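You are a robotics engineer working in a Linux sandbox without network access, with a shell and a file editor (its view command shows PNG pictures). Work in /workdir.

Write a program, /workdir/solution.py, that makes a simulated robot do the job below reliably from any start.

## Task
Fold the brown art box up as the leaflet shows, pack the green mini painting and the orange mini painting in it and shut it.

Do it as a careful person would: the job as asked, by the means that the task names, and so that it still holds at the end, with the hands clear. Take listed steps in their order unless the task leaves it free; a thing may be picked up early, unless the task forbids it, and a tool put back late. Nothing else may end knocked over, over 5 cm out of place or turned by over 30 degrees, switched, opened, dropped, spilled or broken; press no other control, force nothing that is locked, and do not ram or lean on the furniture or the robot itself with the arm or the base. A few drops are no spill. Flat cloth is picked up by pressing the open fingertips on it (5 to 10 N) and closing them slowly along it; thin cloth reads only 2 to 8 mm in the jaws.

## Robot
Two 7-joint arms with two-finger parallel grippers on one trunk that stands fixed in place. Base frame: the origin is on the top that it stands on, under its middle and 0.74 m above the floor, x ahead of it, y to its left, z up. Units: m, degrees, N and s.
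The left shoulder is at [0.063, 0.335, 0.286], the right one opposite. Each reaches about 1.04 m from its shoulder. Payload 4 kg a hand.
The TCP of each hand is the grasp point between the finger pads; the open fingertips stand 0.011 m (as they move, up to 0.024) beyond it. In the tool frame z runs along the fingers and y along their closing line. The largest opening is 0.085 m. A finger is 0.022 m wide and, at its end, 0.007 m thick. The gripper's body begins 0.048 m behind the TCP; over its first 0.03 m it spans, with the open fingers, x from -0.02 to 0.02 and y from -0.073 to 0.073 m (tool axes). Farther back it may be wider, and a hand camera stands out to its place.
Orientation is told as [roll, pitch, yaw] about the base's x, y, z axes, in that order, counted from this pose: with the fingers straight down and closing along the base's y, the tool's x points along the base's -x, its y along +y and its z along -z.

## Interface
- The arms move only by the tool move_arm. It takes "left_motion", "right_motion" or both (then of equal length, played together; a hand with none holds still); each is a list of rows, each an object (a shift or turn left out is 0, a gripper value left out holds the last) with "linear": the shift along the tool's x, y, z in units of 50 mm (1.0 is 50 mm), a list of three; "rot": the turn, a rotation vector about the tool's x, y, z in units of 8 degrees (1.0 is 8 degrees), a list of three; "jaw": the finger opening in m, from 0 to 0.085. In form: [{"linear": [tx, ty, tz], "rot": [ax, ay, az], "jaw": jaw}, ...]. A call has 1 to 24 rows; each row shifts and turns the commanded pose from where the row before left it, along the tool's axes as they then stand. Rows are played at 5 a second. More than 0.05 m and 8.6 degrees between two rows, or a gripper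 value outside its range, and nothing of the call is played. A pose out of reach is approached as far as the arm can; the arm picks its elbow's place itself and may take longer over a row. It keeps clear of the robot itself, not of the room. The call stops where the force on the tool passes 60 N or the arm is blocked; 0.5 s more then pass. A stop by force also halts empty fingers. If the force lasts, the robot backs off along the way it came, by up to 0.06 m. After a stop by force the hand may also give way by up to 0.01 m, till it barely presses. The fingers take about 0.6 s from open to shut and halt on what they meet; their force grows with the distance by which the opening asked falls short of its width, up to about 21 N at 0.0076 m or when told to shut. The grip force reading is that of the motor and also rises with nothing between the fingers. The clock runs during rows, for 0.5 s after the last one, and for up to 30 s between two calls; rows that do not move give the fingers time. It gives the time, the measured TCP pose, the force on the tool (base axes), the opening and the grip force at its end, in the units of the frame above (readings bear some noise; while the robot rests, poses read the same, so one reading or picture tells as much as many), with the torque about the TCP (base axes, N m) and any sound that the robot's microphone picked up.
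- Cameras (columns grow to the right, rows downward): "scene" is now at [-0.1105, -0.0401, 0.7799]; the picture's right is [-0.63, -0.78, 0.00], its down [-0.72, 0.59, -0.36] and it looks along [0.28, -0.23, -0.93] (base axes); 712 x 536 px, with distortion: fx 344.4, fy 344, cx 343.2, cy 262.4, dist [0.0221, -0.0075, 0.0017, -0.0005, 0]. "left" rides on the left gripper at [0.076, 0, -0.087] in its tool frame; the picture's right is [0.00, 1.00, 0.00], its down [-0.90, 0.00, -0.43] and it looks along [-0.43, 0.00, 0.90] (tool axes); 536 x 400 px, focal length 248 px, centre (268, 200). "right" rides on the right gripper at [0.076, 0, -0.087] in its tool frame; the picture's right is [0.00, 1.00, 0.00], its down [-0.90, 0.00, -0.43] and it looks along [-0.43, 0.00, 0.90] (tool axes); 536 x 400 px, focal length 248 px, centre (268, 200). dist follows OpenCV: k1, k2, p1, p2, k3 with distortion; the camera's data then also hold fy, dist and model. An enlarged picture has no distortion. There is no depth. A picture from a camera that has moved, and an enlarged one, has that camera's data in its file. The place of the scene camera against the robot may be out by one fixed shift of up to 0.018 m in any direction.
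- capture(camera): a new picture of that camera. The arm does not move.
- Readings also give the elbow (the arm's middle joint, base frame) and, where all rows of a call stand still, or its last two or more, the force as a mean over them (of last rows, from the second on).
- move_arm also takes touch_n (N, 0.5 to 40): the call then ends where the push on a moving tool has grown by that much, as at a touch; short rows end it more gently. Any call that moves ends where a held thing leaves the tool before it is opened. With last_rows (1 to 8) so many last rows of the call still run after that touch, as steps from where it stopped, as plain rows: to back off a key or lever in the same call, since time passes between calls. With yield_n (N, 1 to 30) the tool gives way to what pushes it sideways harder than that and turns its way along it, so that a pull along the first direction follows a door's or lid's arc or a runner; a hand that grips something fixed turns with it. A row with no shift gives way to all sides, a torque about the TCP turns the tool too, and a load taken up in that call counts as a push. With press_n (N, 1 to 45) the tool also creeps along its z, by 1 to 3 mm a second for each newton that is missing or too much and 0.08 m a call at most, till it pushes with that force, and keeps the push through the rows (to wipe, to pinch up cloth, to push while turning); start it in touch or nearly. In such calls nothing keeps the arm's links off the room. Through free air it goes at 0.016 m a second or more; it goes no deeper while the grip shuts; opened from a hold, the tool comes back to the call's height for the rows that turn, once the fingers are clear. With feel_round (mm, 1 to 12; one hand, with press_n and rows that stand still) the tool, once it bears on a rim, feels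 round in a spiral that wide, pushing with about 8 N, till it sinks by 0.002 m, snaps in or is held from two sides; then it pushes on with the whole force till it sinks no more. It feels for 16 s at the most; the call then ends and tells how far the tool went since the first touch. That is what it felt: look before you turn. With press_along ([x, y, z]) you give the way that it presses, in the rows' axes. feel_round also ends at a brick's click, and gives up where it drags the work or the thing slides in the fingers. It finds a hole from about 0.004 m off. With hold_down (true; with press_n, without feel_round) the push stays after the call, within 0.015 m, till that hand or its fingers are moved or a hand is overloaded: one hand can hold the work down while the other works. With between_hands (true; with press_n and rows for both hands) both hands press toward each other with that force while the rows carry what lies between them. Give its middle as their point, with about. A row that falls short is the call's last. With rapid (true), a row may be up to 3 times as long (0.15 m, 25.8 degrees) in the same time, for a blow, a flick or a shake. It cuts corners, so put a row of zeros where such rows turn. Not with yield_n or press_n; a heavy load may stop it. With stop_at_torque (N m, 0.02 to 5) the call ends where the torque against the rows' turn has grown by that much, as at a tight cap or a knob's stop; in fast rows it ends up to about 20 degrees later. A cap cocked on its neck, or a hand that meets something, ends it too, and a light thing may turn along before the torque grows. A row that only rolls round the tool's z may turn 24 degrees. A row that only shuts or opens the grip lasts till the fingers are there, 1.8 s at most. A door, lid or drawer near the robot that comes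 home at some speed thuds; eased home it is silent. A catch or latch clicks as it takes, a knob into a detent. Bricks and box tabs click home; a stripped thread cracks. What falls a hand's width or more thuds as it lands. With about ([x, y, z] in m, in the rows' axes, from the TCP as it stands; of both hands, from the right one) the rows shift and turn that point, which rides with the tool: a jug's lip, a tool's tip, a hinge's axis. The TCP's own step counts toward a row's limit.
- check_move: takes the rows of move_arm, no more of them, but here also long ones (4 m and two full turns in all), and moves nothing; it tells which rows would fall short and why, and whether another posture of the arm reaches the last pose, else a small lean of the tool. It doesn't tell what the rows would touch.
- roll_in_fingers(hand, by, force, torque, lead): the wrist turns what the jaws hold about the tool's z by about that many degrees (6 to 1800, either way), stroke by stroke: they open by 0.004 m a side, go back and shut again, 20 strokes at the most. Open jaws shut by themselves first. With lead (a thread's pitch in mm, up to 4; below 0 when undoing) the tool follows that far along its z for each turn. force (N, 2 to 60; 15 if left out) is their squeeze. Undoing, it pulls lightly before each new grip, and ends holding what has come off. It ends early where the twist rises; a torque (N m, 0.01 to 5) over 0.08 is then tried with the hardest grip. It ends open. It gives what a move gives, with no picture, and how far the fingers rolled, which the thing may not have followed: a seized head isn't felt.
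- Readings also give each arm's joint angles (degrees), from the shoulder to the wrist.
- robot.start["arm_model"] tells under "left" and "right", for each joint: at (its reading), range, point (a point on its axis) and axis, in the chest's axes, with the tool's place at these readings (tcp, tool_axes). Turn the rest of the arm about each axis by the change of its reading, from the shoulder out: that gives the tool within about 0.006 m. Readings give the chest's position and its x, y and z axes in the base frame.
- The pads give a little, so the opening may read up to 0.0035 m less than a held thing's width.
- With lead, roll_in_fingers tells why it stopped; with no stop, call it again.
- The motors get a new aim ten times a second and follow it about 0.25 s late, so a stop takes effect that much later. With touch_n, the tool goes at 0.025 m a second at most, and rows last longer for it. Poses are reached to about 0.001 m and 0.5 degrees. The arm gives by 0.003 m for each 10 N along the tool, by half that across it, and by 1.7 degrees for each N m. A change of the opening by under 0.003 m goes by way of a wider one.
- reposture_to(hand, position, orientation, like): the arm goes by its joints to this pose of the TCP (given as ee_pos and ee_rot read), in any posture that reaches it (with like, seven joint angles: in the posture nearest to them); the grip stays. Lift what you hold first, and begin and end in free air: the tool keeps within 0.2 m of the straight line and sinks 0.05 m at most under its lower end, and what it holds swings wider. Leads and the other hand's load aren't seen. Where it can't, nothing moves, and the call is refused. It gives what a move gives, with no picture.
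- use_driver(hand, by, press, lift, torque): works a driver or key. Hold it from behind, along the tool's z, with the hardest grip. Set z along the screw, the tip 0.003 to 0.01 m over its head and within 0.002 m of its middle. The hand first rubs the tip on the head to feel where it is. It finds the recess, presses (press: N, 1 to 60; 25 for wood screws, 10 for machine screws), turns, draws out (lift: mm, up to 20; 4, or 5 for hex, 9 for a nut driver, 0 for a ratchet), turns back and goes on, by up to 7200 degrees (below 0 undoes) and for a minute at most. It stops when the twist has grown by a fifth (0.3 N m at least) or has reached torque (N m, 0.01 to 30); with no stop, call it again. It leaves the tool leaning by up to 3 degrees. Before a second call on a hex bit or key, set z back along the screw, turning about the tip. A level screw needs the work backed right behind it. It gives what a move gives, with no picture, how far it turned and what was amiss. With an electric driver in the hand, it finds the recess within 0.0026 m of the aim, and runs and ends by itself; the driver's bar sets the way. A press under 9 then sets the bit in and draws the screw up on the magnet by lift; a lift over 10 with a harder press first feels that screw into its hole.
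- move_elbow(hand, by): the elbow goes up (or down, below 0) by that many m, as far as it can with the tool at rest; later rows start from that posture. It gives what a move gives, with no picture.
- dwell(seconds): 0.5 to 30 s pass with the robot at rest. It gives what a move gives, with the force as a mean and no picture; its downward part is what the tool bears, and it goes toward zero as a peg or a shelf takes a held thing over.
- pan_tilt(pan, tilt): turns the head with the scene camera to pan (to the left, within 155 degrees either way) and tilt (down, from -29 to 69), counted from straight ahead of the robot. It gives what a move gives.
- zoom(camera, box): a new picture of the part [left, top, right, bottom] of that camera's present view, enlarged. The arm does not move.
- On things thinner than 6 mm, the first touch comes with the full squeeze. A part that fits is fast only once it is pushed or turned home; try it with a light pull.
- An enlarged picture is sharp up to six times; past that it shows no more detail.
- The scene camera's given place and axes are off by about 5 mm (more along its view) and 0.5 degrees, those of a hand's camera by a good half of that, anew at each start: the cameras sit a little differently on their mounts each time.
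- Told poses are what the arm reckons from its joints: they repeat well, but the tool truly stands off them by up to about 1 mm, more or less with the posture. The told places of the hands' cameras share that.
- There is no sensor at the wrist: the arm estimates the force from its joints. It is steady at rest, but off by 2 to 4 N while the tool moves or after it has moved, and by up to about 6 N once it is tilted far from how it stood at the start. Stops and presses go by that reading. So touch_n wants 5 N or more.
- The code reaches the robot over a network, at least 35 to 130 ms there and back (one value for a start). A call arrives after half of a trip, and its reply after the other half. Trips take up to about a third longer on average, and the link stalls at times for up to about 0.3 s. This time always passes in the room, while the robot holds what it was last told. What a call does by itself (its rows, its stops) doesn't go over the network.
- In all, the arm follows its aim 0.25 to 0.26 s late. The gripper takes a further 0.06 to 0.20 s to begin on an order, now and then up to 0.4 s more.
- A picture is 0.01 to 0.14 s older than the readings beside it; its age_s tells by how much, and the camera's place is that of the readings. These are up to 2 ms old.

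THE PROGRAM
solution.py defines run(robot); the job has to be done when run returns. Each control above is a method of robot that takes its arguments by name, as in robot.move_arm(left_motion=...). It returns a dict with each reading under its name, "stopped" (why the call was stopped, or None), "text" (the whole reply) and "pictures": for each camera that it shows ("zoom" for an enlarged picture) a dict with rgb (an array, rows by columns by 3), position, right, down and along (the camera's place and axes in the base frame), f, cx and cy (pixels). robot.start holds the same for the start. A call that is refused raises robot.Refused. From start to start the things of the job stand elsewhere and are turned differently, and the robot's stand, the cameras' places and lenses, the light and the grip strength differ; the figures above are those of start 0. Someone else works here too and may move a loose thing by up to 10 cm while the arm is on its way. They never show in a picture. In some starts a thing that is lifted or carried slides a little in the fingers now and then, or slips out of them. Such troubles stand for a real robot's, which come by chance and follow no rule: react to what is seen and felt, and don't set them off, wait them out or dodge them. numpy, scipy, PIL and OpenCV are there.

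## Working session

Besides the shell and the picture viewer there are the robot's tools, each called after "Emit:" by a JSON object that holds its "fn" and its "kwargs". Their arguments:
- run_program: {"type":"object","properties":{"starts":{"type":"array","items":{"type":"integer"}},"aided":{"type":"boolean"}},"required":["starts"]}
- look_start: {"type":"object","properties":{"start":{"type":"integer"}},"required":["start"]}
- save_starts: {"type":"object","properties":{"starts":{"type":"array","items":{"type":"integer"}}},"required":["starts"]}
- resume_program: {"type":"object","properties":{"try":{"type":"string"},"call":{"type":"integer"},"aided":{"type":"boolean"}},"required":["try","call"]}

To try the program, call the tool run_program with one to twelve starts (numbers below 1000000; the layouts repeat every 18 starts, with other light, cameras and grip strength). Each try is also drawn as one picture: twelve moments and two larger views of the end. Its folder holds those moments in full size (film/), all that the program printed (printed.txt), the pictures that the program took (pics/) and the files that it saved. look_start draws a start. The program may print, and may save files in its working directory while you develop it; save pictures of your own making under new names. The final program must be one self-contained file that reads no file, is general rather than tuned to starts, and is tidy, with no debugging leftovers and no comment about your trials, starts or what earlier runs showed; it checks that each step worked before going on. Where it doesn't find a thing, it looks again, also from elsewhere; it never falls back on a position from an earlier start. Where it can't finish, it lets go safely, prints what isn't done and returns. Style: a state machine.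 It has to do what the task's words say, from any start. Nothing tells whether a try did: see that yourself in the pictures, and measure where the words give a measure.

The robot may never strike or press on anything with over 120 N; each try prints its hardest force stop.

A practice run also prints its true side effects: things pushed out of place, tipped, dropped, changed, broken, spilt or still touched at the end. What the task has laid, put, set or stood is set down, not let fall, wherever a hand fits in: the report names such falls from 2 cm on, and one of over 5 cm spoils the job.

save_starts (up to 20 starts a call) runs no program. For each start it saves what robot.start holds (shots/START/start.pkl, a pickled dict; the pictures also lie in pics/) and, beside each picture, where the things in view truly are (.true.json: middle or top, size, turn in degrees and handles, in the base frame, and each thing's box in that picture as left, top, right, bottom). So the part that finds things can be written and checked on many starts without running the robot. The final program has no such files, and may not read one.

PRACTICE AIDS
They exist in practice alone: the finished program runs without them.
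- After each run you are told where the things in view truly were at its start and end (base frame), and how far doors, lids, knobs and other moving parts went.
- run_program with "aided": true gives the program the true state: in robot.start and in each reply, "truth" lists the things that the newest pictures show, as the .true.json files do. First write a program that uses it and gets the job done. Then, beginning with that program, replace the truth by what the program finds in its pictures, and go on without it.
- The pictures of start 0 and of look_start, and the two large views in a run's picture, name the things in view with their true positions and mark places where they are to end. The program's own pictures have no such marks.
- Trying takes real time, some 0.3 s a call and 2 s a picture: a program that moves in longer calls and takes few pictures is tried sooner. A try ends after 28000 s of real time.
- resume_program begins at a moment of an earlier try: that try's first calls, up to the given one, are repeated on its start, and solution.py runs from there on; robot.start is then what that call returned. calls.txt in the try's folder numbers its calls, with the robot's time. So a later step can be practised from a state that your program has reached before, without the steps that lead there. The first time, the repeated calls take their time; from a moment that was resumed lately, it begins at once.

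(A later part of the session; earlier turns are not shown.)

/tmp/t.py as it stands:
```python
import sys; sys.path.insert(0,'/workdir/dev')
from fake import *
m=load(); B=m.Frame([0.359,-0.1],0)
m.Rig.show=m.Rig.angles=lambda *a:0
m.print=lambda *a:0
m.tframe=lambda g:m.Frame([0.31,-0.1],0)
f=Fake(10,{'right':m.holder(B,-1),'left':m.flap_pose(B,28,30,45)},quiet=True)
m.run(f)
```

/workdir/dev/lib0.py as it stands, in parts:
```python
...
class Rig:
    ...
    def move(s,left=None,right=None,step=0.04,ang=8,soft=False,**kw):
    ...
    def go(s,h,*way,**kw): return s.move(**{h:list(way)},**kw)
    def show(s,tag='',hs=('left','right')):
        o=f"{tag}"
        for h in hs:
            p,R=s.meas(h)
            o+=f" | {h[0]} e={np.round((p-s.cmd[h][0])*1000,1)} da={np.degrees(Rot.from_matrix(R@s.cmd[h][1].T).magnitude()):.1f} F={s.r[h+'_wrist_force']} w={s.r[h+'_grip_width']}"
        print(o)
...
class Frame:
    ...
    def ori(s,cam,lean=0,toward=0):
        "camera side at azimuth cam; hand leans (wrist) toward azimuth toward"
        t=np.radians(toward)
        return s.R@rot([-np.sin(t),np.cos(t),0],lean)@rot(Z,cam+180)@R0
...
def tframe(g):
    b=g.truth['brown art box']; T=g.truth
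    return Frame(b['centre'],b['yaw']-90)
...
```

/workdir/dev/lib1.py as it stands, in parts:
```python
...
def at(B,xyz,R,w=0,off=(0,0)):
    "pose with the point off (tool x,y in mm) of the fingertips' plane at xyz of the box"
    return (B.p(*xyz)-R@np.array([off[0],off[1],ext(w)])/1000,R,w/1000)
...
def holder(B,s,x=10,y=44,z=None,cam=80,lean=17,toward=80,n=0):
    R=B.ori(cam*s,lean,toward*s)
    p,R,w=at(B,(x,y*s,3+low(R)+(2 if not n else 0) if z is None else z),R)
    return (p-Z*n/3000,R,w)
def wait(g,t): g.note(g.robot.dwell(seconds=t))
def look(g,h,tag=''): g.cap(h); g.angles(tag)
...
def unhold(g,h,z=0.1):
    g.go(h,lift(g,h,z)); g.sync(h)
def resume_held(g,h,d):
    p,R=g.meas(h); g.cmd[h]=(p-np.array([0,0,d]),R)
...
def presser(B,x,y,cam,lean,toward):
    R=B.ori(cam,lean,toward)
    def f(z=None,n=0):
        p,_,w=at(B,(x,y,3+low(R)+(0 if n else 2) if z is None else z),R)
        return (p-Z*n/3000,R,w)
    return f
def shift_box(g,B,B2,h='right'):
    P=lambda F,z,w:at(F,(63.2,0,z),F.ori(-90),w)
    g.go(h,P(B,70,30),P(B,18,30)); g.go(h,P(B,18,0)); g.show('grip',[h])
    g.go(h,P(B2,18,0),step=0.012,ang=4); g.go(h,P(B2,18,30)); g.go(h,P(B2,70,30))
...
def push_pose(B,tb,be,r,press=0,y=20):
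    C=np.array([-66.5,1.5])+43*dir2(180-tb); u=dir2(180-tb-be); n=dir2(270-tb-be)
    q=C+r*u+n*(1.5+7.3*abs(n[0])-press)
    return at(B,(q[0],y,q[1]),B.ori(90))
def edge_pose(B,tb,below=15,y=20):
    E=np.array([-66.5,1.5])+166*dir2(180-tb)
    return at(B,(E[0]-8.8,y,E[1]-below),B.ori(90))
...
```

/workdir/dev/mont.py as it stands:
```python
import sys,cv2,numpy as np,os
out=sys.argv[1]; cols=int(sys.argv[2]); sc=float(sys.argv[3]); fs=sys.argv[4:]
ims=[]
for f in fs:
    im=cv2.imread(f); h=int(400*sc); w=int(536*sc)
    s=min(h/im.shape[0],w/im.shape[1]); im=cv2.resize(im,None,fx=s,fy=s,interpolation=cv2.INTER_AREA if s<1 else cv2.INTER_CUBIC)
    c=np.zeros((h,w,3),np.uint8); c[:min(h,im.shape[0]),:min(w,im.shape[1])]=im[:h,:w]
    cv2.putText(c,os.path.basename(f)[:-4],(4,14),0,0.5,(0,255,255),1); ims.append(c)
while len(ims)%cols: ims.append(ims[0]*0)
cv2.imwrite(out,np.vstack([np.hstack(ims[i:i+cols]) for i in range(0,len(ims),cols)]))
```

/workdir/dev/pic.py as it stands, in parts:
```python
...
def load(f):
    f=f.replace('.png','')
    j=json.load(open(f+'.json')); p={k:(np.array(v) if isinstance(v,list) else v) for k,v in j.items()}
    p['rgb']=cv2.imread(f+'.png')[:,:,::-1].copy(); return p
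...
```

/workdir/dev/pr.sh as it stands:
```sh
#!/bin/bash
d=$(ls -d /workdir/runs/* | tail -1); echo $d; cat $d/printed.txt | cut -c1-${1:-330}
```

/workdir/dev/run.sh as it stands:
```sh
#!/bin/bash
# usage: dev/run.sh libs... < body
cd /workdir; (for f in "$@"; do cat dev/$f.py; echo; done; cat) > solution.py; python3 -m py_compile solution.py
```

Emit:
{"fn": "resume_program", "kwargs": {"try": "033_start10", "call": 227, "aided": true}}

```text
start 10: the program ran to its end; ended at 406 s after 43 calls; force stops 0; side effects: none; picture: runs/034_start10/film.png
truly, at the start (base frame, m): brown art box middle [0.206, -0.118, 0.002], turned 89.0 degrees; green mini painting middle [0.229, -0.307, 0.008], turned 177.0 degrees; brown art box inside top [0.204, -0.118, 0.003], turned 89.0 degrees; orange mini painting middle [0.141, 0.145, 0.008], turned 171.0 degrees; brown art box right front ear middle [0.298, -0.022, 0.002], turned to -0.0 degrees (shut 90.0, open 0.0); brown art box inner wall middle [0.344, -0.121, 0.002], turned to 0.0 degrees (shut 90.0, open 0.0); brown art box wall top middle [0.319, -0.12, 0.002], turned to -0.0 degrees (shut 90.0, open 0.0); brown art box front wall middle [0.294, -0.12, 0.002], turned to -0.0 degrees (shut 90.0, open 0.0); brown art box right side middle [0.208, -0.02, 0.002], turned to 0.0 degrees (shut 90.0, open 0.0); brown art box left front ear middle [0.295, -0.218, 0.002], turned to -0.0 degrees (shut 90.0, open 0.0); brown art box left side middle [0.204, -0.216, 0.002], turned to 0.0 degrees (shut 90.0, open 0.0); brown art box right back ear middle [0.12, -0.019, 0.002], turned to 0.0 degrees (shut 90.0, open 0.0); brown art box back wall middle [0.118, -0.116, 0.002], turned to -0.0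 degrees (shut 90.0, open 0.0); brown art box left back ear middle [0.117, -0.214, 0.002], turned to 0.0 degrees (shut 90.0, open 0.0); brown art box right lid wing middle [0.034, -0.027, 0.002], turned to 0.0 degrees (shut 90.0, open 0.0); brown art box lid middle [0.035, -0.115, 0.002], turned to -0.0 degrees (shut 90.0, open 0.0)
truly, at the end (base frame, m): brown art box middle [0.31, -0.103, 0.002], turned 90.0 degrees; green mini painting middle [0.314, -0.137, 0.011], turned -90.0 degrees; brown art box inside top [0.309, -0.103, 0.003], turned 90.0 degrees; orange mini painting middle [0.314, -0.07, 0.011], turned -90.0 degrees; brown art box wall top middle [0.374, -0.103, 0.045], turned to 82.9 degrees (shut 90.0, open 0.0); brown art box right side middle [0.31, -0.026, 0.023], turned to 88.7 degrees (shut 90.0, open 0.0); brown art box inner wall middle [0.37, -0.103, 0.024], turned to 96.1 degrees (shut 90.0, open 0.0); brown art box front wall middle [0.377, -0.103, 0.023], turned to 89.4 degrees (shut 90.0, open 0.0); brown art box right back ear middle [0.247, -0.05, 0.023], turned to 90.3 degrees (shut 90.0, open 0.0); brown art box right lid wing middle [0.197, -0.031, 0.091], turned to 90.0 degrees (shut 90.0, open 0.0); brown art box back wall middle [0.226, -0.103, 0.014], turned to 33.7 degrees (shut 90.0, open 0.0); brown art box lid middle [0.183, -0.103, 0.082], turned to 33.0 degrees (shut 90.0, open 0.0); brown art box left side middle [0.31, -0.18, 0.023], turned to 88.7 degrees (shut 90.0, open 0.0); brown art box left back ear middle [0.246, -0.155, 0.023], turned to 88.5 degrees (shut 90.0, open 0.0); brown art box lid flap middle [0.167, -0.103, 0.154], turned to 48.7 degrees (shut 90.0, open 0.0); brown art box left lid wing middle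 [0.196, -0.181, 0.09], turned to 67.6 degrees (shut 90.0, open 0.0)
truly, parts that move: brown art box right front ear turns from 90 (shut) to 0 (open) degrees: -0 at the start, -0 to 89.5 on the way, 89.5 at the end; brown art box inner wall turns from 90 (shut) to 0 (open) degrees: 0 at the start, 0 to 97.1 on the way, 96.1 at the end; brown art box wall top turns from 90 (shut) to 0 (open) degrees: -0 at the start, -0 to 83.4 on the way, 82.9 at the end; brown art box front wall turns from 90 (shut) to 0 (open) degrees: -0 at the start, -0 to 89.5 on the way, 89.4 at the end; brown art box right side turns from 90 (shut) to 0 (open) degrees: 0 at the start, 0 to 88.7 on the way, 88.7 at the end; brown art box left front ear turns from 90 (shut) to 0 (open) degrees: -0 at the start, -0 to 89.5 on the way, 89.5 at the end; brown art box left side turns from 90 (shut) to 0 (open) degrees: 0 at the start, 0 to 88.7 on the way, 88.7 at the end; brown art box right back ear turns from 90 (shut) to 0 (open) degrees: 0 at the start, 0 to 90.9 on the way, 90.3 at the end
60 | l e=[ 0.5 -0.4  0.3] da=0.3 F=[-3.4, 1.1, 2.7] w=0.0 | r e=[ 0.5 -0.3  7.8] da=0.1 F=[-1.3, 1.0, 17.5] w=0.0
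 ANG bw=51.0 fw=89.3 iw=95.7 lbe=88.6 llw=90.8 ls=88.7 l=10.7 lf=97.0 rbe=90.8 rlw=90.1 rs=88.7 wt=83.2 ([0.361, -0.1, 0.001], 90.0, 0)
95 | l e=[-0.3 -0.3 -0.5] da=0.4 F=[-4.3, 2.6, 1.2] w=0.0 | r e=[4.8 0.2 7.7] da=0.5 F=[4.6, 1.9, 14.9] w=0.0
 ANG bw=72.8 fw=89.3 iw=95.7 lbe=88.6 llw=53.7 ls=88.7 l=26.5 lf=97.0 rbe=90.7 rfe=89.5 rlw=90.1 wt=83.2 ([0.373, -0.098, 0.001], 82.0, 0)
b40 | l e=[0.4 0.3 0.3] da=0.7 F=[-4.9, 3.7, 3.3] w=0.0 | r e=[ 4.9 -2.9  7.9] da=1.6 F=[7.3, -6.6, 17.6] w=0.0
 ANG bw=52.6 fw=89.3 iw=95.7 lbe=88.6 llw=63.1 ls=88.7 l=65.7 lf=21.8 rbe=90.3 rfe=89.5 rlw=90.1 wt=83.2 ([0.395, -0.114, 0.002], 52.0, 0)
rest ANG bw=34.6 fw=89.3 iw=95.7 lbe=88.6 llw=67.5 ls=88.7 l=33.6 lf=48.6 rbe=90.3 rfe=89.5 rs=88.7 wt=83.2 ([0.395, -0.114, 0.002], 52.0, 0)
grip | r e=[0.6 0.1 0. ] da=0.2 F=[-0.1, -0.1, 0.5] w=0.0096
 ANG bw=33.8 fw=89.4 iw=96.1 lbe=88.5 lfe=89.5 ls=88.7 l=33.1 rbe=90.3 rfe=89.5 rlw=90.0 rs=88.7 wt=82.9 ([0.31, -0.1, 0.002], 90.0, 0)
grip | l e=[ 0.2  0.2 -0.2] da=0.4 F=[-2.0, 1.2, 3.6] w=0.0508
over | l e=[-0.1  0.   0. ] da=0.3 F=[-0.5, 1.1, 0.7] w=0.0508
down | l e=[ 0.1 -0.5  0.1] da=0.4 F=[-1.6, -0.5, 2.7] w=0.0508
open | l e=[-0.2  0.2 -0.2] da=0.4 F=[-0.7, 0.5, 1.3] w=0.0563
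 ANG bw=33.7 fw=89.4 iw=96.1 lbe=88.5 lfe=89.5 llw=67.5 ls=88.7 l=33.0 lf=48.7 rbe=90.3 rs=88.7 wt=82.9 ([0.31, -0.103, 0.002], 90.0, 0)
grip | l e=[0.1 0.5 1.5] da=0.4 F=[-1.3, 1.5, 1.1] w=0.0508
over | l e=[ 0.7 -0.5 -0.6] da=0.6 F=[-0.8, 1.2, 0.2] w=0.0508
down | l e=[ 0.6  0.2 12.3] da=0.2 F=[-5.0, 7.5, 25.8] w=0.0508
open | l e=[ 0.7  0.2 12.1] da=0.3 F=[-1.8, 1.1, 0.3] w=0.0568
 ANG bw=33.7 fw=89.4 iw=96.1 lbe=88.5 lfe=89.5 ls=88.7 l=33.0 lf=48.7 rbe=90.3 rlw=90.0 rs=88.7 wt=82.9 ([0.31, -0.103, 0.002], 90.0, 0)
```

```bash
cd /workdir; d=$(ls -d runs/*|tail -1); python3 dev/mont.py /tmp/m.png 3 0.9 $(ls $d/pics/*.png | tail -6); tail -3 $d/calls.txt
```

```text
268 405.2 s move_arm
269 406.4 s move_arm
270 406.4 s capture
```

View /tmp/m.png

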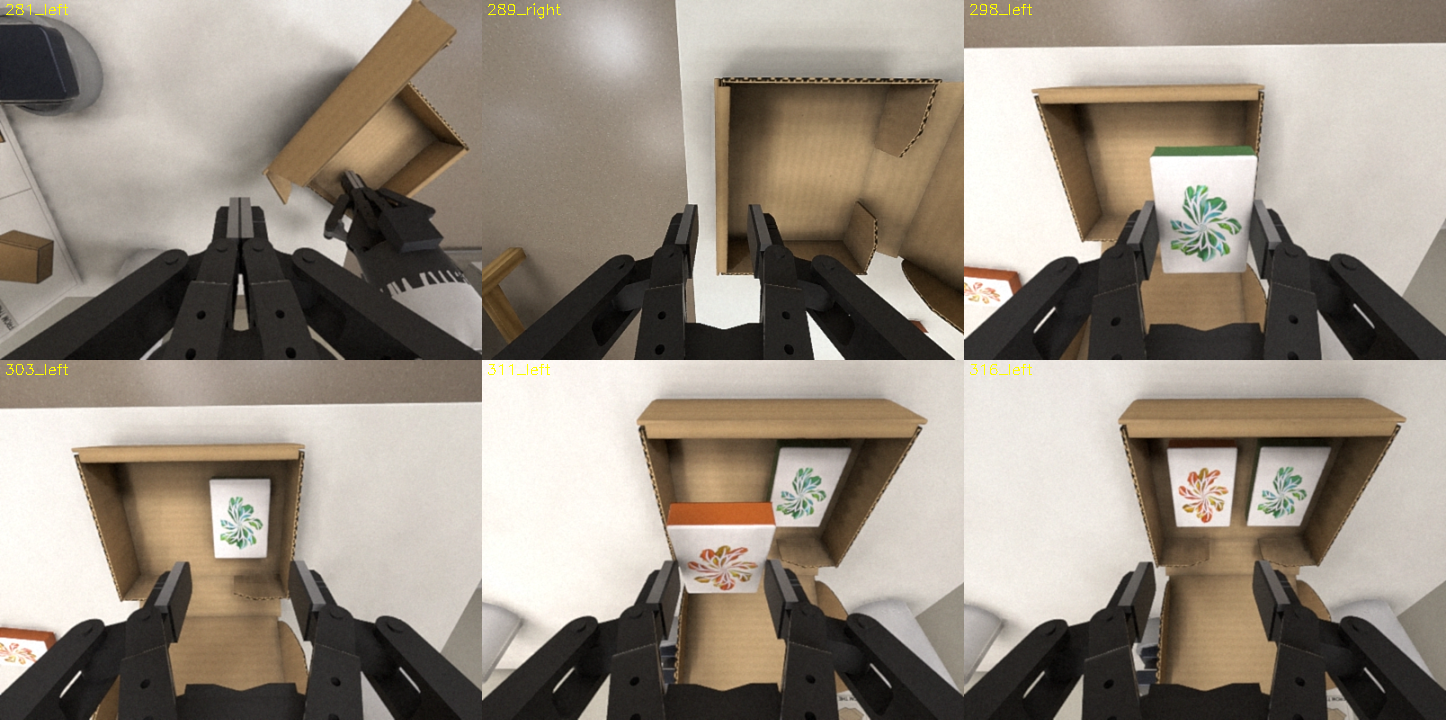

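```bash
cd /workdir; cat dev/pic.py; cat runs/034_start10/pics/311_left.json; python3 - <<'E'
import sys; sys.path.insert(0,'dev')
import json,numpy as np,cv2
out=[]
for n,y in(('298',-0.136),('311',-0.070)):
    c=json.load(open(f'runs/034_start10/pics/{n}_left.json')); im=cv2.imread(f'runs/034_start10/pics/{n}_left.png')
    im=cv2.resize(im,None,fx=1.5,fy=1.5)
    for z in(0.093,0.109):
        P=np.array([[0.313+a*0.038,y+b*0.0255,z] for a,b in((1,1),(1,-1),(-1,-1),(-1,1))])-c['position']
        d=P@c['along']; uv=np.c_[P@c['right']/d*c['f']+c['cx'],P@c['down']/d*c['f']+c['cy']]*1.5
        cv2.polylines(im,[uv.astype(np.int32)],True,(255,0,0),1)
    out.append(im)
cv2.imwrite('/tmp/m.png',np.hstack(out))
E
```

```text
import cv2,json,numpy as np
def load(f):
    f=f.replace('.png','')
    j=json.load(open(f+'.json')); p={k:(np.array(v) if isinstance(v,list) else v) for k,v in j.items()}
    p['rgb']=cv2.imread(f+'.png')[:,:,::-1].copy(); return p
def proj(p,P):
    d=P-p['position']; z=d@p['along']
    x=(d@p['right'])/z; y=(d@p['down'])/z
    if 'dist' in p:
        k1,k2,p1,p2,k3=p['dist']; r2=x*x+y*y; k=1+k1*r2+k2*r2*r2+k3*r2**3
        x,y=x*k+2*p1*x*y+p2*(r2+2*x*x),y*k+p1*(r2+2*y*y)+2*p2*x*y
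    return p['cx']+p['f']*x,p['cy']+p.get('fy',p['f'])*y
def ortho(p,c,yaw,xr,yr,z,ppm):
    xs=np.arange(xr[0],xr[1],1/ppm); ys=np.arange(yr[1],yr[0],-1/ppm)
    gx,gy=np.meshgrid(xs,ys); a=np.radians(yaw)
    P=np.stack([c[0]+(gx*np.cos(a)-gy*np.sin(a))/1000,c[1]+(gx*np.sin(a)+gy*np.cos(a))/1000,gx*0+z],-1)
    u,v=proj(p,P)
    return cv2.remap(p['rgb'],u.astype(np.float32),v.astype(np.float32),cv2.INTER_CUBIC)[:,:,::-1].copy()
def grid(im,xr,yr,ppm,st=20):
    for x in range(int(np.ceil(xr[0]/st))*st,xr[1],st):
        u=int((x-xr[0])*ppm); im[::4,u]=(255,0,0); cv2.putText(im,str(x),(u+2,12),0,0.4,(0,0,255),1)
    for y in range(int(np.ceil(yr[0]/st))*st+st,yr[1],st):
        v=int((yr[1]-y)*ppm); im[v,::4]=(255,0,0); cv2.putText(im,str(y),(2,v-2),0,0.4,(0,0,255),1)
    return im
{"position": [0.4208, -0.0721, 0.1729], "right": [0.001, -1.0, -0.0086], "down": [-0.6973, -0.0068, 0.7167], "along": [-0.7168, 0.0053, -0.6973], "f": 248.0, "cx": 268.0, "cy": 200.0, "age_s": 0.1}
```

View /tmp/m.png

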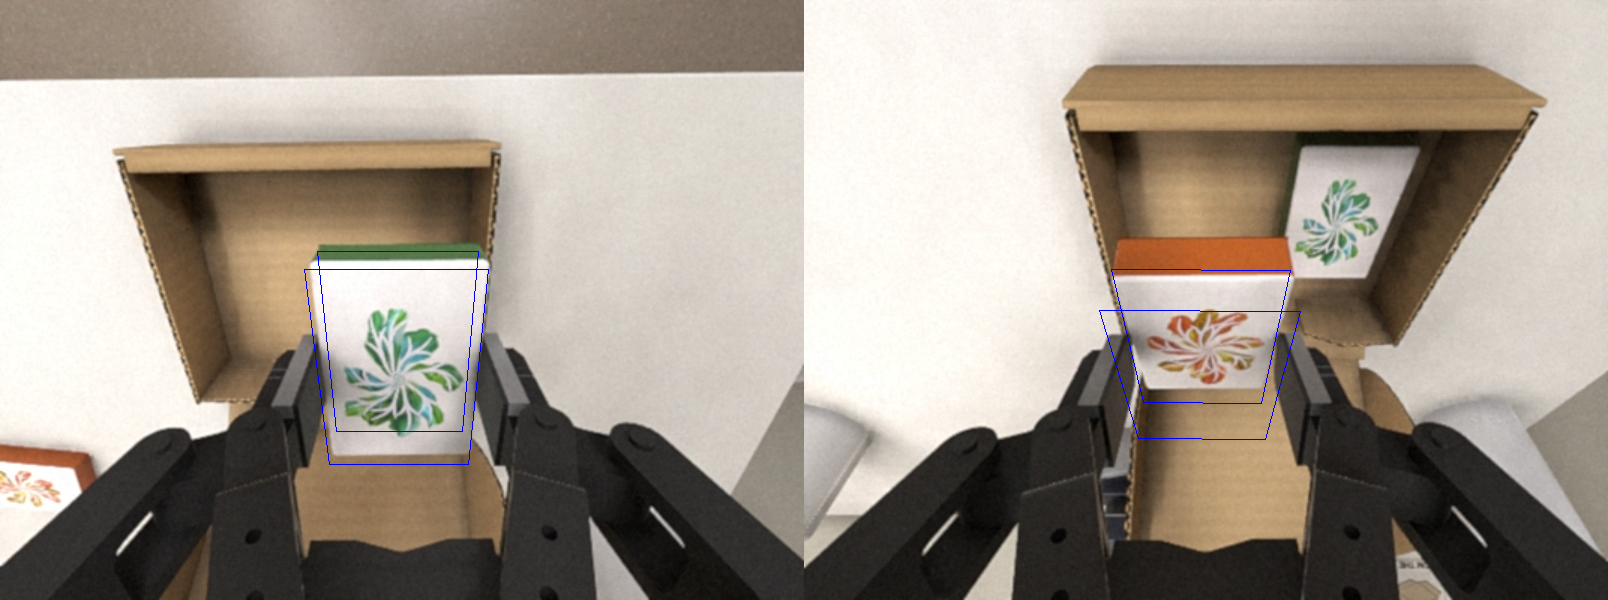

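```bash
cd /workdir; dev/run.sh lib0 lib1 <<'E'
def run(robot):
    g=Rig(robot); B=Frame([0.360,-0.100],0); resume_held(g,'right',0.0075)
    g.go('left',at(B,(-250,20,110),B.ori(90)),at(B,(-250,20,25),B.ori(90)))
    hp=presser(B,8,-10,-45,36,-45)
    g.go('right',holder(B,-1,z=12)); g.go('right',hp()); g.go('right',hp(n=28),step=0.004)
    g.go('left',*[edge_pose(B,a,25) for a in range(17,61,5)]); g.show('60'); look(g,'left')
    g.go('left',*[edge_pose(B,a,25) for a in range(65,101,5)]); g.show('100'); wait(g,4); look(g,'left')
    g.go('left',edge_pose(B,85,25),edge_pose(B,70,25),edge_pose(B,50,25),edge_pose(B,50,-40)); look(g,'left','rest')
    g.go('left',at(B,(-170,60,180),B.ori(90)))
    unhold(g,'right',0.11)
    B=tframe(g); B2=Frame([0.31,-0.10],0); shift_box(g,B,B2); look(g,'right'); B=tframe(g)
    R=B.ori(-90,30,0); top=lambda z: at(B,(65,0,z),R,0,(0,0))
    top=lambda z: at(B,(65-7.3*0.87,0,z+7.3*0.5),R)
    g.move(right=[top(75),top(50)],left=[at(B,(-190,0,180),B.ori(90)),at(B,(-190,0,105),B.ori(90))])
    g.go('right',top(46-6),step=0.003); g.show('hold')
    g.go('left',*[edge_pose(B,a,30,0) for a in range(50,96,5)]); g.show('95'); look(g,'left')
    for A in((10,15,20,25),(30,35,40)):
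        g.go('left',*[push_pose(B,90,a,92,0,0) for a in A]); g.show(A[-1]); look(g,'left')
    g.go('right',top(52),at(B,(110,0,60),R)); look(g,'left')
    for A in((45,50,55),(60,65),(70,75),(80,85),(88,90)):
        g.go('left',*[push_pose(B,90,a,92+(a-40)/5,0,0) for a in A]); g.show(A[-1],['left']); look(g,'left')
    g.go('left',push_pose(B,90,90,105,5,0),step=0.003); g.show('press',['left']); look(g,'left'); wait(g,5)
    g.go('left',push_pose(B,90,90,105,-50,0),step=0.01); look(g,'left'); wait(g,15); look(g,'left')
E
python3 /tmp/t.py
```

```text
  1 t   2 run:270 n8 gap 84 arms 80 z 5 | l e0 j4 95..112 j6 32..70 j7 -168..-129 | r e0 j4 127..127 j6 21..23 j7 -53..-48 <<<<
  2 t   3 run:272 n1 gap 151 arms 191 z 16 | l e0 j4 112..112 j6 32..32 j7 -169..-169 | r e0 j4 127..127 j6 25..25 j7 -51..-51 <<<<
  3 t   4 run:272 n5 gap 157 arms 201 z 12 | l e0 j4 112..112 j6 32..32 j7 -170..-170 | r e0 j4 105..123 j6 31..56 j7 -45..-26 <<<<
  4 t   5 run:272 n3 gap 187 arms 244 z 1 | l e0 j4 112..112 j6 32..32 j7 -171..-170 | r e0 j4 105..105 j6 55..55 j7 -26..-25 <<<<
  5 t   8 run:273 n9 gap 136 arms 183 z 1 | l e0 j4 104..112 j6 32..48 j7 -169..-160 | r e0 j4 105..105 j6 55..55 j7 -25..-25 <<<<
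 15 t  25 run:281 n5 gap 121 arms 85 z 50 | l e0 j4 101..104 j6 47..57 j7 -171..-163 | r e0 j4 88..108 j6 46..75 j7 -118..-107 <<<<
 16 t  26 run:282 n4 gap 174 arms 173 z 40 | l e0 j4 104..104 j6 47..47 j7 -171..-170 | r e0 j4 89..89 j6 71..72 j7 -107..-107 <<<<
 17 t  29 run:283 n10 gap 73 arms 58 z 40 | l e0 j4 95..104 j6 46..55 j7 -169..-155 | r e0 j4 89..89 j6 71..71 j7 -107..-107 <<<<
 23 t  35 run:288 n2 gap 4 arms 38 z 57 | l e0 j4 90..90 j6 50..51 j7 -146..-145 | r e0 j4 77..77 j6 79..79 j7 -107..-107 <<<<
 24 t  36 run:288 n2 gap -2 arms 42 z 55 | l e0 j4 90..90 j6 48..49 j7 -145..-145 | r e0 j4 77..77 j6 79..79 j7 -107..-107 <<<<
 25 t  37 run:288 n2 gap -2 arms 49 z 46 | l e0 j4 90..90 j6 47..47 j7 -145..-145 | r e0 j4 77..77 j6 79..79 j7 -107..-107 <<<<
 26 t  38 run:289 n2 gap -4 arms 51 z 41 | l e0 j4 90..90 j6 47..47 j7 -145..-144 | r e0 j4 77..77 j6 79..79 j7 -107..-107 <<<<
 27 t  44 run:290 n6 gap -5 arms 21 z 50 | l e0 j4 87..90 j6 48..54 j7 -145..-144 | r e0 j4 77..77 j6 79..79 j7 -107..-107 <<<<
```

Emit:
{"fn": "resume_program", "kwargs": {"try": "033_start10", "call": 227, "aided": true}}

```text
start 10: the program ran to its end; ended at 403 s after 46 calls; force stops 0; side effects: art box lid is still touched; art box flap is still touched; picture: runs/035_start10/film.png
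truly, at the start (base frame, m): brown art box middle [0.206, -0.118, 0.002], turned 89.0 degrees; green mini painting middle [0.229, -0.307, 0.008], turned 177.0 degrees; brown art box inside top [0.204, -0.118, 0.003], turned 89.0 degrees; orange mini painting middle [0.141, 0.145, 0.008], turned 171.0 degrees; brown art box right front ear middle [0.298, -0.022, 0.002], turned to -0.0 degrees (shut 90.0, open 0.0); brown art box inner wall middle [0.344, -0.121, 0.002], turned to 0.0 degrees (shut 90.0, open 0.0); brown art box wall top middle [0.319, -0.12, 0.002], turned to -0.0 degrees (shut 90.0, open 0.0); brown art box front wall middle [0.294, -0.12, 0.002], turned to -0.0 degrees (shut 90.0, open 0.0); brown art box right side middle [0.208, -0.02, 0.002], turned to 0.0 degrees (shut 90.0, open 0.0); brown art box left front ear middle [0.295, -0.218, 0.002], turned to -0.0 degrees (shut 90.0, open 0.0); brown art box left side middle [0.204, -0.216, 0.002], turned to 0.0 degrees (shut 90.0, open 0.0); brown art box right back ear middle [0.12, -0.019, 0.002], turned to 0.0 degrees (shut 90.0, open 0.0); brown art box back wall middle [0.118, -0.116, 0.002], turned to -0.0 degrees (shut 90.0, open 0.0); brown art box left back ear middle [0.117, -0.214, 0.002], turned to 0.0 degrees (shut 90.0, open 0.0); brown art box right lid wing middle [0.034, -0.027, 0.002], turned to 0.0 degrees (shut 90.0, open 0.0); brown art box lid middle [0.035, -0.115, 0.002], turned to -0.0 degrees (shut 90.0, open 0.0)
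truly, at the end (base frame, m): brown art box middle [0.41, -0.1, 0.001], turned 90.0 degrees; green mini painting middle [0.229, -0.307, 0.008], turned 177.0 degrees; brown art box inside top [0.408, -0.1, 0.003], turned 90.0 degrees; orange mini painting middle [0.141, 0.145, 0.008], turned 171.0 degrees; brown art box lid middle [0.37, -0.101, 0.109], turned to 30.5 degrees (shut 90.0, open 0.0); brown art box lid flap middle [0.405, -0.1, 0.148], turned to 126.4 degrees (shut 90.0, open 0.0); brown art box wall top middle [0.479, -0.1, 0.034], turned to 83.1 degrees (shut 90.0, open 0.0); brown art box inner wall middle [0.472, -0.1, 0.014], turned to 95.9 degrees (shut 90.0, open 0.0); brown art box left lid wing middle [0.385, -0.172, 0.104], turned to 90.7 degrees (shut 90.0, open 0.0); brown art box right lid wing middle [0.385, -0.028, 0.104], turned to 90.1 degrees (shut 90.0, open 0.0); brown art box front wall middle [0.479, -0.1, 0.012], turned to 89.3 degrees (shut 90.0, open 0.0); brown art box back wall middle [0.343, -0.101, 0.033], turned to 77.8 degrees (shut 90.0, open 0.0); brown art box right front ear middle [0.476, -0.05, 0.013], turned to 89.5 degrees (shut 90.0, open 0.0); brown art box left front ear middle [0.476, -0.15, 0.013], turned to 89.5 degrees (shut 90.0, open 0.0); brown art box right side middle [0.413, -0.023, 0.022], turned to 88.7 degrees (shut 90.0, open 0.0); brown art box left side middle [0.413, -0.177, 0.022], turned to 88.7 degrees (shut 90.0, open 0.0)
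truly, parts that move: brown art box right front ear turns from 90 (shut) to 0 (open) degrees: -0 at the start, -0 to 89.6 on the way, 89.5 at the end; brown art box inner wall turns from 90 (shut) to 0 (open) degrees: 0 at the start, 0 to 96.9 on the way, 95.9 at the end; brown art box wall top turns from 90 (shut) to 0 (open) degrees: -0 at the start, -0 to 83.7 on the way, 83.1 at the end; brown art box front wall turns from 90 (shut) to 0 (open) degrees: -0 at the start, -0 to 89.5 on the way, 89.3 at the end; brown art box right side turns from 90 (shut) to 0 (open) degrees: 0 at the start, 0 to 88.7 on the way, 88.7 at the end; brown art box left front ear turns from 90 (shut) to 0 (open) degrees: -0 at the start, -0 to 89.6 on the way, 89.5 at the end; brown art box left side turns from 90 (shut) to 0 (open) degrees: 0 at the start, 0 to 88.7 on the way, 88.7 at the end; brown art box right back ear turns from 90 (shut) to 0 (open) degrees: 0 at the start, 0 to 100.5 on the way, 100.5 at the end
1 rs=88.7 wt=83.1 ([0.31, -0.1, 0.002], 90.0, 0)
hold | l e=[-0.1 -0.3  0.1] da=0.2 F=[-0.1, 0.2, 1.8] w=0.0 | r e=[0.4 0.6 2.8] da=0.5 F=[-0.7, -1.8, 5.7] w=0.0
95 | l e=[ 0.8 -0.6 -0.6] da=0.3 F=[-3.0, 1.4, 0.8] w=0.0 | r e=[1.2 0.8 2.7] da=0.4 F=[0.3, -1.8, 7.8] w=0.0
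 ANG bw=87.7 fw=89.4 iw=95.9 lfe=89.6 llw=90.7 ls=88.7 l=9.7 lf=96.9 rfe=89.6 rlw=90.1 rs=88.7 wt=83.1 ([0.317, -0.1, 0.002], 90.0, 1)
25 | l e=[ 0.6 -0.4 -0.5] da=0.3 F=[-3.1, 0.6, 1.4] w=0.0 | r e=[1.3 0.9 2.7] da=0.4 F=[0.6, -2.0, 7.7] w=0.0
 ANG bw=90.6 fw=89.4 iw=95.9 lfe=89.6 llw=90.7 ls=88.7 l=20.3 lf=96.9 rfe=89.6 rlw=90.1 rs=88.7 wt=83.1 ([0.317, -0.1, 0.003], 90.0, 1)
40 | l e=[ 0.5 -0.7 -0.7] da=0.3 F=[-3.2, 1.2, 1.2] w=0.0 | r e=[1.4 0.9 2.7] da=0.4 F=[0.7, -1.9, 8.1] w=0.0
 ANG bw=90.6 fw=89.4 iw=95.9 lfe=89.6 llw=90.7 ls=88.7 l=35.2 lf=96.9 rfe=89.6 rlw=90.1 rs=88.7 wt=83.1 ([0.317, -0.1, 0.003], 90.0, 1)
 ANG bw=80.6 fw=89.3 iw=95.9 lfe=89.5 llw=90.7 ls=88.7 l=23.0 lf=96.6 rfe=89.5 rlw=90.1 rs=88.7 wt=83.1 ([0.37, -0.101, 0.002], 90.0, 0)
55 | l e=[ 0.8 -0.6  0.1] da=0.2 F=[-1.3, 0.4, 1.8] w=0.0
 ANG bw=87.1 fw=89.3 iw=95.9 lfe=89.5 llw=90.7 ls=88.7 l=27.0 lf=96.6 rfe=89.5 rlw=90.1 rs=88.7 wt=83.1 ([0.374, -0.102, 0.002], 90.0, 0)
65 | l e=[ 0.4 -0.1 -0.5] da=0.2 F=[-1.7, 1.1, 2.4] w=0.0
 ANG bw=87.7 fw=89.3 iw=95.9 lbe=89.3 lfe=89.5 llw=90.7 l=25.0 lf=97.1 rbe=90.6 rfe=89.5 rlw=90.1 wt=83.1 ([0.386, -0.101, 0.004], 88.0, 7)
75 | l e=[ 0.2 -0.5  0.2] da=0.1 F=[-4.4, 1.8, 2.9] w=0.0
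 ANG bw=90.6 fw=89.3 iw=95.9 lbe=90.1 lfe=89.5 llw=90.7 l=29.6 lf=115.4 rbe=90.5 rfe=89.5 rlw=90.1 wt=83.1 ([0.395, -0.101, 0.002], 90.0, 2)
85 | l e=[-1.4 -1.7  8.3] da=0.2 F=[-8.8, 2.9, 18.0] w=0.0
 ANG bw=90.7 fw=89.3 iw=95.9 lbe=90.2 lfe=89.5 llw=90.7 l=39.8 lf=130.7 rbe=90.5 rfe=89.5 rlw=90.1 wt=83.1 ([0.4, -0.101, 0.001], 90.0, 0)
90 | l e=[-2.5 -2.3 16.8] da=0.3 F=[-14.0, 6.6, 32.9] w=0.0
 ANG bw=90.7 fw=89.3 iw=95.9 lbe=91.8 lfe=89.5 llw=90.7 l=41.1 lf=129.5 rbe=92.0 rfe=89.5 rlw=90.1 wt=83.1 ([0.4, -0.102, 0.001], 90.0, 0)
press | l e=[-5.  -2.9 21. ] da=0.5 F=[-18.2, 9.4, 43.8] w=0.0
 ANG bw=91.0 fw=89.3 iw=95.9 lbe=98.1 lfe=89.5 llw=90.7 l=41.4 lf=129.2 rbe=98.2 rfe=89.5 rlw=90.1 wt=83.1 ([0.4, -0.102, 0.001], 90.0, 0)
 ANG bw=77.8 fw=89.3 iw=95.9 lfe=89.5 llw=90.7 ls=88.7 l=30.4 lf=126.8 rfe=89.5 rlw=90.1 rs=88.7 wt=83.1 ([0.41, -0.1, 0.001], 90.0, 9)
 ANG bw=77.8 fw=89.3 iw=95.9 lfe=89.5 llw=90.7 ls=88.7 l=30.5 lf=126.4 rfe=89.5 rlw=90.1 rs=88.7 wt=83.1 ([0.41, -0.1, 0.001], 90.0, 9)
```

```bash
cd /workdir; dev/pr.sh 200 | head -9; sed -n 228,262p runs/035_start10/calls.txt | tr '\n' ';'
```

```text
/workdir/runs/035_start10
60 | l e=[ 0.2 -0.1  0.2] da=0.2 F=[-2.9, 1.3, 1.3] w=0.0 | r e=[-0.1  0.1  8.5] da=0.7 F=[-0.1, -1.6, 21.7] w=0.0
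 ANG bw=50.5 fw=89.3 iw=95.7 lbe=88.6 llw=90.8 ls=88.7 l=10.6 lf=97.0 rbe=90.8 rlw=90.1 rs=88.7 wt=83.3 ([0.362, -0.099, 0.001], 90.0, 0)
100 | l e=[ 0.2 -0.5 -0.2] da=0.3 F=[-2.4, 1.0, 0.5] w=0.0 | r e=[0.3 0.4 8.5] da=0.7 F=[0.5, -0.8, 21.3] w=0.0
 ANG bw=90.6 fw=89.3 iw=95.7 lbe=90.1 llw=90.8 ls=88.7 l=15.9 lf=97.0 rbe=90.8 rfe=89.5 rlw=90.1 rs=88.7 wt=83.3 ([0.363, -0.099, 0.001], 90.0, 0)
rest ANG bw=45.4 fw=89.3 iw=95.7 lbe=88.9 ls=88.7 l=4.2 lf=97.0 rbe=90.8 rfe=89.5 rlw=90.1 rs=88.7 wt=83.3 ([0.363, -0.099, 0.001], 90.0, 0)
grip | r e=[-0.3  1.2 -0.2] da=0.3 F=[-0.8, -0.9, 0.0] w=0.0096
 ANG fw=89.4 iw=95.9 lbe=88.8 lfe=89.5 ls=88.7 l=3.9 lf=96.9 rbe=90.8 rfe=89.5 rlw=90.1 rs=88.7 wt=83.1 ([0.31, -0.1, 0.002], 90.0, 0)
hold | l e=[-0.1 -0.3  0.1] da=0.2 F=[-0.1, 0.2, 1.8] w=0.0 | r e=[0.4 0.6 2.8] da=0.5 F=[-0.7, -1.8, 5.7] w=0.0
228 338.7 s move_arm;229 339.5 s move_arm;230 341.1 s move_arm;231 342.2 s move_arm;232 344.6 s move_arm;233 344.7 s capture;234 346.9 s move_arm;235 351.4 s dwell;236 351.5 s capture;237 353.8 s move_arm;238 353.9 s capture;239 354.9 s move_arm;240 356.1 s move_arm;241 358.6 s move_arm;242 359.9 s move_arm;243 361.5 s move_arm;244 362.8 s move_arm;245 364.0 s move_arm;246 364.1 s capture;247 365.6 s move_arm;248 367.0 s move_arm;249 369.6 s move_arm;250 369.7 s capture;251 371.1 s move_arm;252 371.2 s capture;253 372.4 s move_arm;254 372.4 s capture;255 373.6 s move_arm;256 373.7 s capture;257 374.9 s move_arm;258 374.9 s capture;259 375.9 s move_arm;260 376.0 s capture;261 377.0 s move_arm;262 377.1 s capture;
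```

```bash
cd /workdir; dev/run.sh lib0 lib1 <<'E'
def run(robot):
    g=Rig(robot); B=Frame([0.310,-0.100],0)
    R=B.ori(0,35,0); top=lambda dz: at(B,(72.1,0,43.3+dz),R)
    g.move(right=[top(35),top(4)],left=[at(B,(-205,0,180),B.ori(90)),at(B,(-205,0,95),B.ori(90))]); look(g,'right')
    g.go('right',top(-7),step=0.003); g.show('hold'); look(g,'right')
    g.go('left',*[edge_pose(B,a,30,0) for a in range(45,96,5)]); g.show('95'); look(g,'left')
    for A in((10,15,20,25,30,35,40),(45,50,55),(60,65),(70,75),(80,85),(88,90)):
        g.go('left',*[push_pose(B,90,a,85,0,0) for a in A]); g.show(A[-1]); look(g,'left')
    g.go('left',push_pose(B,90,90,90,5,0),step=0.003); g.show('press'); look(g,'left'); wait(g,5)
    g.go('left',push_pose(B,90,90,90,-50,0),step=0.01); look(g,'left'); wait(g,15); look(g,'left')
E
sed -i "s/f=Fake.*/f=Fake(10,{'right':m.at(B,(13,0,70),B.ori(-90),30),'left':m.at(B,(-170,60,180),B.ori(90))},quiet=False)/" /tmp/t.py; python3 /tmp/t.py | cut -c1-60
```

```text
  1 t   3 run:271 n13 gap 112 arms 88 z 41 | l e0 j4 101..10
  2 t   4 run:272 n4 gap 233 arms 200 z 30 | l e0 j4 105..10
  3 t   7 run:273 n11 gap 106 arms 64 z 30 | l e0 j4 95..105
  4 t   9 run:275 n7 gap 57 arms 43 z 30 | l e0 j4 92..95 j6
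  5 t  10 run:275 n3 gap 34 arms 37 z 30 | l e0 j4 92..92 j6
  6 t  11 run:275 n2 gap 20 arms 36 z 30 | l e0 j4 92..92 j6
  7 t  12 run:275 n2 gap 13 arms 38 z 30 | l e0 j4 92..92 j6
  8 t  13 run:275 n2 gap 9 arms 41 z 30 | l e0 j4 92..92 j6 
  9 t  14 run:275 n2 gap 9 arms 47 z 30 | l e0 j4 92..92 j6 
 10 t  15 run:276 n3 gap 9 arms 47 z 30 | l e0 j4 92..92 j6 
 11 t  22 run:277 n6 gap 4 arms 21 z 30 | l e0 j4 89..92 j6 
```

```bash
cd /workdir; sed -i 's/push_pose(B,90,a,85,0,0) for a in A/push_pose(B,90,a,78,0,0) for a in A/; s/push_pose(B,90,90,90,5,0)/push_pose(B,90,90,78,5,0)/; s/push_pose(B,90,90,90,-50,0)/push_pose(B,90,90,65,-50,0)/' solution.py
```

```text
(no output)
```

Emit:
{"fn": "resume_program", "kwargs": {"try": "035_start10", "call": 246, "aided": true}}

```text
start 10: the program ran to its end; ended at 403 s after 25 calls; force stops 0; side effects: art box front is still touched; art box roll is still touched; art box lid is still touched; picture: runs/036_start10/film.png
truly, at the start (base frame, m): brown art box middle [0.206, -0.118, 0.002], turned 89.0 degrees; green mini painting middle [0.229, -0.307, 0.008], turned 177.0 degrees; brown art box inside top [0.204, -0.118, 0.003], turned 89.0 degrees; orange mini painting middle [0.141, 0.145, 0.008], turned 171.0 degrees; brown art box right front ear middle [0.298, -0.022, 0.002], turned to -0.0 degrees (shut 90.0, open 0.0); brown art box inner wall middle [0.344, -0.121, 0.002], turned to 0.0 degrees (shut 90.0, open 0.0); brown art box wall top middle [0.319, -0.12, 0.002], turned to -0.0 degrees (shut 90.0, open 0.0); brown art box front wall middle [0.294, -0.12, 0.002], turned to -0.0 degrees (shut 90.0, open 0.0); brown art box right side middle [0.208, -0.02, 0.002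], turned to 0.0 degrees (shut 90.0, open 0.0); brown art box left front ear middle [0.295, -0.218, 0.002], turned to -0.0 degrees (shut 90.0, open 0.0); brown art box left side middle [0.204, -0.216, 0.002], turned to 0.0 degrees (shut 90.0, open 0.0); brown art box right back ear middle [0.12, -0.019, 0.002], turned to 0.0 degrees (shut 90.0, open 0.0); brown art box back wall middle [0.118, -0.116, 0.002], turned to -0.0 degrees (shut 90.0, open 0.0); brown art box left back ear middle [0.117, -0.214, 0.002], turned to 0.0 degrees (shut 90.0, open 0.0); brown art box right lid wing middle [0.034, -0.027, 0.002], turned to 0.0 degrees (shut 90.0, open 0.0); brown art box lid middle [0.035, -0.115, 0.002], turned to -0.0 degrees (shut 90.0, open 0.0)
truly, at the end (base frame, m): brown art box middle [0.309, -0.1, 0.002], turned 90.0 degrees; green mini painting middle [0.229, -0.307, 0.008], turned 177.0 degrees; orange mini painting middle [0.141, 0.145, 0.008], turned 171.0 degrees; brown art box wall top middle [0.373, -0.1, 0.045], turned to 83.1 degrees (shut 90.0, open 0.0); brown art box front wall middle [0.376, -0.1, 0.023], turned to 89.4 degrees (shut 90.0, open 0.0); brown art box lid flap middle [0.346, -0.1, 0.097], turned to 96.5 degrees (shut 90.0, open 0.0); brown art box inner wall middle [0.369, -0.1, 0.024], turned to 95.9 degrees (shut 90.0, open 0.0); brown art box lid middle [0.287, -0.1, 0.078], turned to 65.0 degrees (shut 90.0, open 0.0); brown art box right front ear middle [0.372, -0.05, 0.023], turned to 89.5 degrees (shut 90.0, open 0.0); brown art box right lid wing middle [0.298, -0.028, 0.066], turned to 90.1 degrees (shut 90.0, open 0.0); brown art box left lid wing middle [0.299, -0.172, 0.066], turned to 90.1 degrees (shut 90.0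, open 0.0); brown art box back wall middle [0.239, -0.101, 0.023], turned to 81.4 degrees (shut 90.0, open 0.0); brown art box right side middle [0.309, -0.024, 0.023], turned to 89.5 degrees (shut 90.0, open 0.0); brown art box left side middle [0.31, -0.177, 0.023], turned to 89.4 degrees (shut 90.0, open 0.0); brown art box right back ear middle [0.245, -0.048, 0.023], turned to 88.9 degrees (shut 90.0, open 0.0); brown art box left back ear middle [0.246, -0.153, 0.023], turned to 88.9 degrees (shut 90.0, open 0.0)
truly, parts that move: brown art box right front ear turns from 90 (shut) to 0 (open) degrees: -0 at the start, -0 to 90.2 on the way, 89.5 at the end; brown art box inner wall turns from 90 (shut) to 0 (open) degrees: 0 at the start, 0 to 96.9 on the way, 95.9 at the end; brown art box wall top turns from 90 (shut) to 0 (open) degrees: -0 at the start, -0 to 83.7 on the way, 83.1 at the end; brown art box front wall turns from 90 (shut) to 0 (open) degrees: -0 at the start, -0 to 89.9 on the way, 89.4 at the end; brown art box right side turns from 90 (shut) to 0 (open) degrees: 0 at the start, 0 to 89.5 on the way, 89.5 at the end; brown art box left front ear turns from 90 (shut) to 0 (open) degrees: -0 at the start, -0 to 89.5 on the way, 89.5 at the end; brown art box left side turns from 90 (shut) to 0 (open) degrees: 0 at the start, 0 to 89.5 on the way, 89.4 at the end; brown art box right back ear turns from 90 (shut) to 0 (open) degrees: 0 at the start, 0 to 90.8 on the way, 88.9 at the end
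 1.3 -0.1  4.1] da=0.4 F=[0.0, -0.9, 11.1] w=0.0
 ANG bw=44.2 fw=89.4 iw=95.9 lbe=88.8 llw=90.7 ls=88.7 l=3.9 lf=96.9 rbe=90.8 rlw=90.1 rs=88.7 wt=83.1 ([0.31, -0.1, 0.002], 90.0, 0)
95 | l e=[-0.1  1.  -0.1] da=0.3 F=[-2.2, 0.4, 1.1] w=0.0 | r e=[ 1.5 -0.1  3.9] da=0.4 F=[0.5, -1.0, 11.1] w=0.0
 ANG bw=90.6 fw=89.4 iw=95.9 lbe=90.0 llw=90.7 ls=88.7 l=10.2 lf=97.0 rbe=90.8 rfe=89.6 rlw=90.1 rs=88.7 wt=83.1 ([0.31, -0.1, 0.002], 90.0, 0)
40 | l e=[-0.3  0.7  0.3] da=0.3 F=[-2.4, -0.4, 1.6] w=0.0 | r e=[2.1 0.2 3.6] da=0.4 F=[1.6, -0.4, 10.1] w=0.0
 ANG bw=90.6 fw=89.9 iw=95.9 lbe=90.1 llw=90.7 ls=88.7 l=37.8 lf=96.9 rbe=90.8 rfe=90.2 rlw=90.1 rs=88.7 wt=83.1 ([0.309, -0.1, 0.003], 90.0, 1)
55 | l e=[-0.   0.5  0.2] da=0.3 F=[-2.7, 0.7, 1.6] w=0.0 | r e=[1.7 0.2 3.6] da=0.4 F=[1.0, -0.3, 10.8] w=0.0
 ANG bw=90.6 fw=89.8 iw=95.9 lbe=90.1 llw=90.7 ls=88.7 l=53.2 lf=96.8 rbe=90.8 rfe=90.0 rlw=90.1 rs=88.7 wt=83.1 ([0.309, -0.1, 0.002], 90.0, 1)
65 | l e=[0.5 1.  0.4] da=0.2 F=[-2.0, 0.3, 2.8] w=0.0 | r e=[1.4 0.1 4. ] da=0.4 F=[1.0, -0.5, 10.6] w=0.0
 ANG bw=90.6 fw=89.4 iw=95.9 lbe=90.1 llw=90.7 ls=88.7 l=63.3 lf=96.8 rbe=90.8 rfe=89.5 rlw=90.1 rs=88.7 wt=83.1 ([0.309, -0.1, 0.002], 90.0, 0)
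75 | l e=[-0.1  0.7  0.5] da=0.2 F=[-1.6, 1.8, 2.9] w=0.0 | r e=[1.4 0.1 4. ] da=0.4 F=[1.0, -0.4, 10.7] w=0.0
 ANG bw=90.6 fw=89.4 iw=95.9 lbe=90.1 llw=90.7 ls=88.7 l=73.4 lf=97.2 rbe=90.8 rfe=89.5 rlw=90.1 rs=88.7 wt=83.1 ([0.309, -0.1, 0.002], 90.0, 0)
85 | l e=[-0.   0.3  0.6] da=0.2 F=[-1.5, 0.7, 2.5] w=0.0 | r e=[1.4 0.1 4. ] da=0.4 F=[1.0, -0.6, 10.5] w=0.0
 ANG bw=90.6 fw=89.4 iw=95.9 lbe=90.1 llw=90.7 ls=88.7 l=83.8 lf=96.6 rbe=90.8 rfe=89.5 rlw=90.1 rs=88.7 wt=83.1 ([0.309, -0.1, 0.002], 90.0, 0)
90 | l e=[0.2 0.3 0.9] da=0.2 F=[-2.0, 0.4, 2.7] w=0.0 | r e=[1.4 0.1 4. ] da=0.4 F=[0.9, -0.5, 10.5] w=0.0
 ANG bw=90.6 fw=89.4 iw=95.9 llw=90.7 ls=88.9 l=88.8 lf=96.6 rbe=90.6 rfe=89.5 rlw=90.1 rs=88.9 wt=83.1 ([0.309, -0.1, 0.002], 90.0, 0)
press | l e=[0.3 0.5 1.2] da=0.2 F=[-2.0, 1.7, 5.0] w=0.0 | r e=[1.4 0.1 4. ] da=0.4 F=[0.8, -0.7, 10.4] w=0.0
 ANG bw=90.6 fw=89.4 iw=95.9 llw=90.7 ls=89.3 l=92.1 lf=96.5 rbe=90.4 rfe=89.5 rlw=90.1 rs=89.3 wt=83.1 ([0.309, -0.1, 0.002], 90.0, 0)
 ANG bw=81.3 fw=89.4 iw=95.9 lbe=88.9 llw=90.7 ls=89.5 l=64.9 lf=96.5 rbe=88.9 rfe=89.5 rlw=90.1 rs=89.5 wt=83.1 ([0.309, -0.1, 0.002], 90.0, 0)
 ANG bw=81.4 fw=89.4 iw=95.9 lbe=88.9 llw=90.1 ls=89.4 l=65.0 lf=96.5 rbe=88.9 rfe=89.5 rlw=90.1 rs=89.5 wt=83.1 ([0.309, -0.1, 0.002], 90.0, 0)
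```

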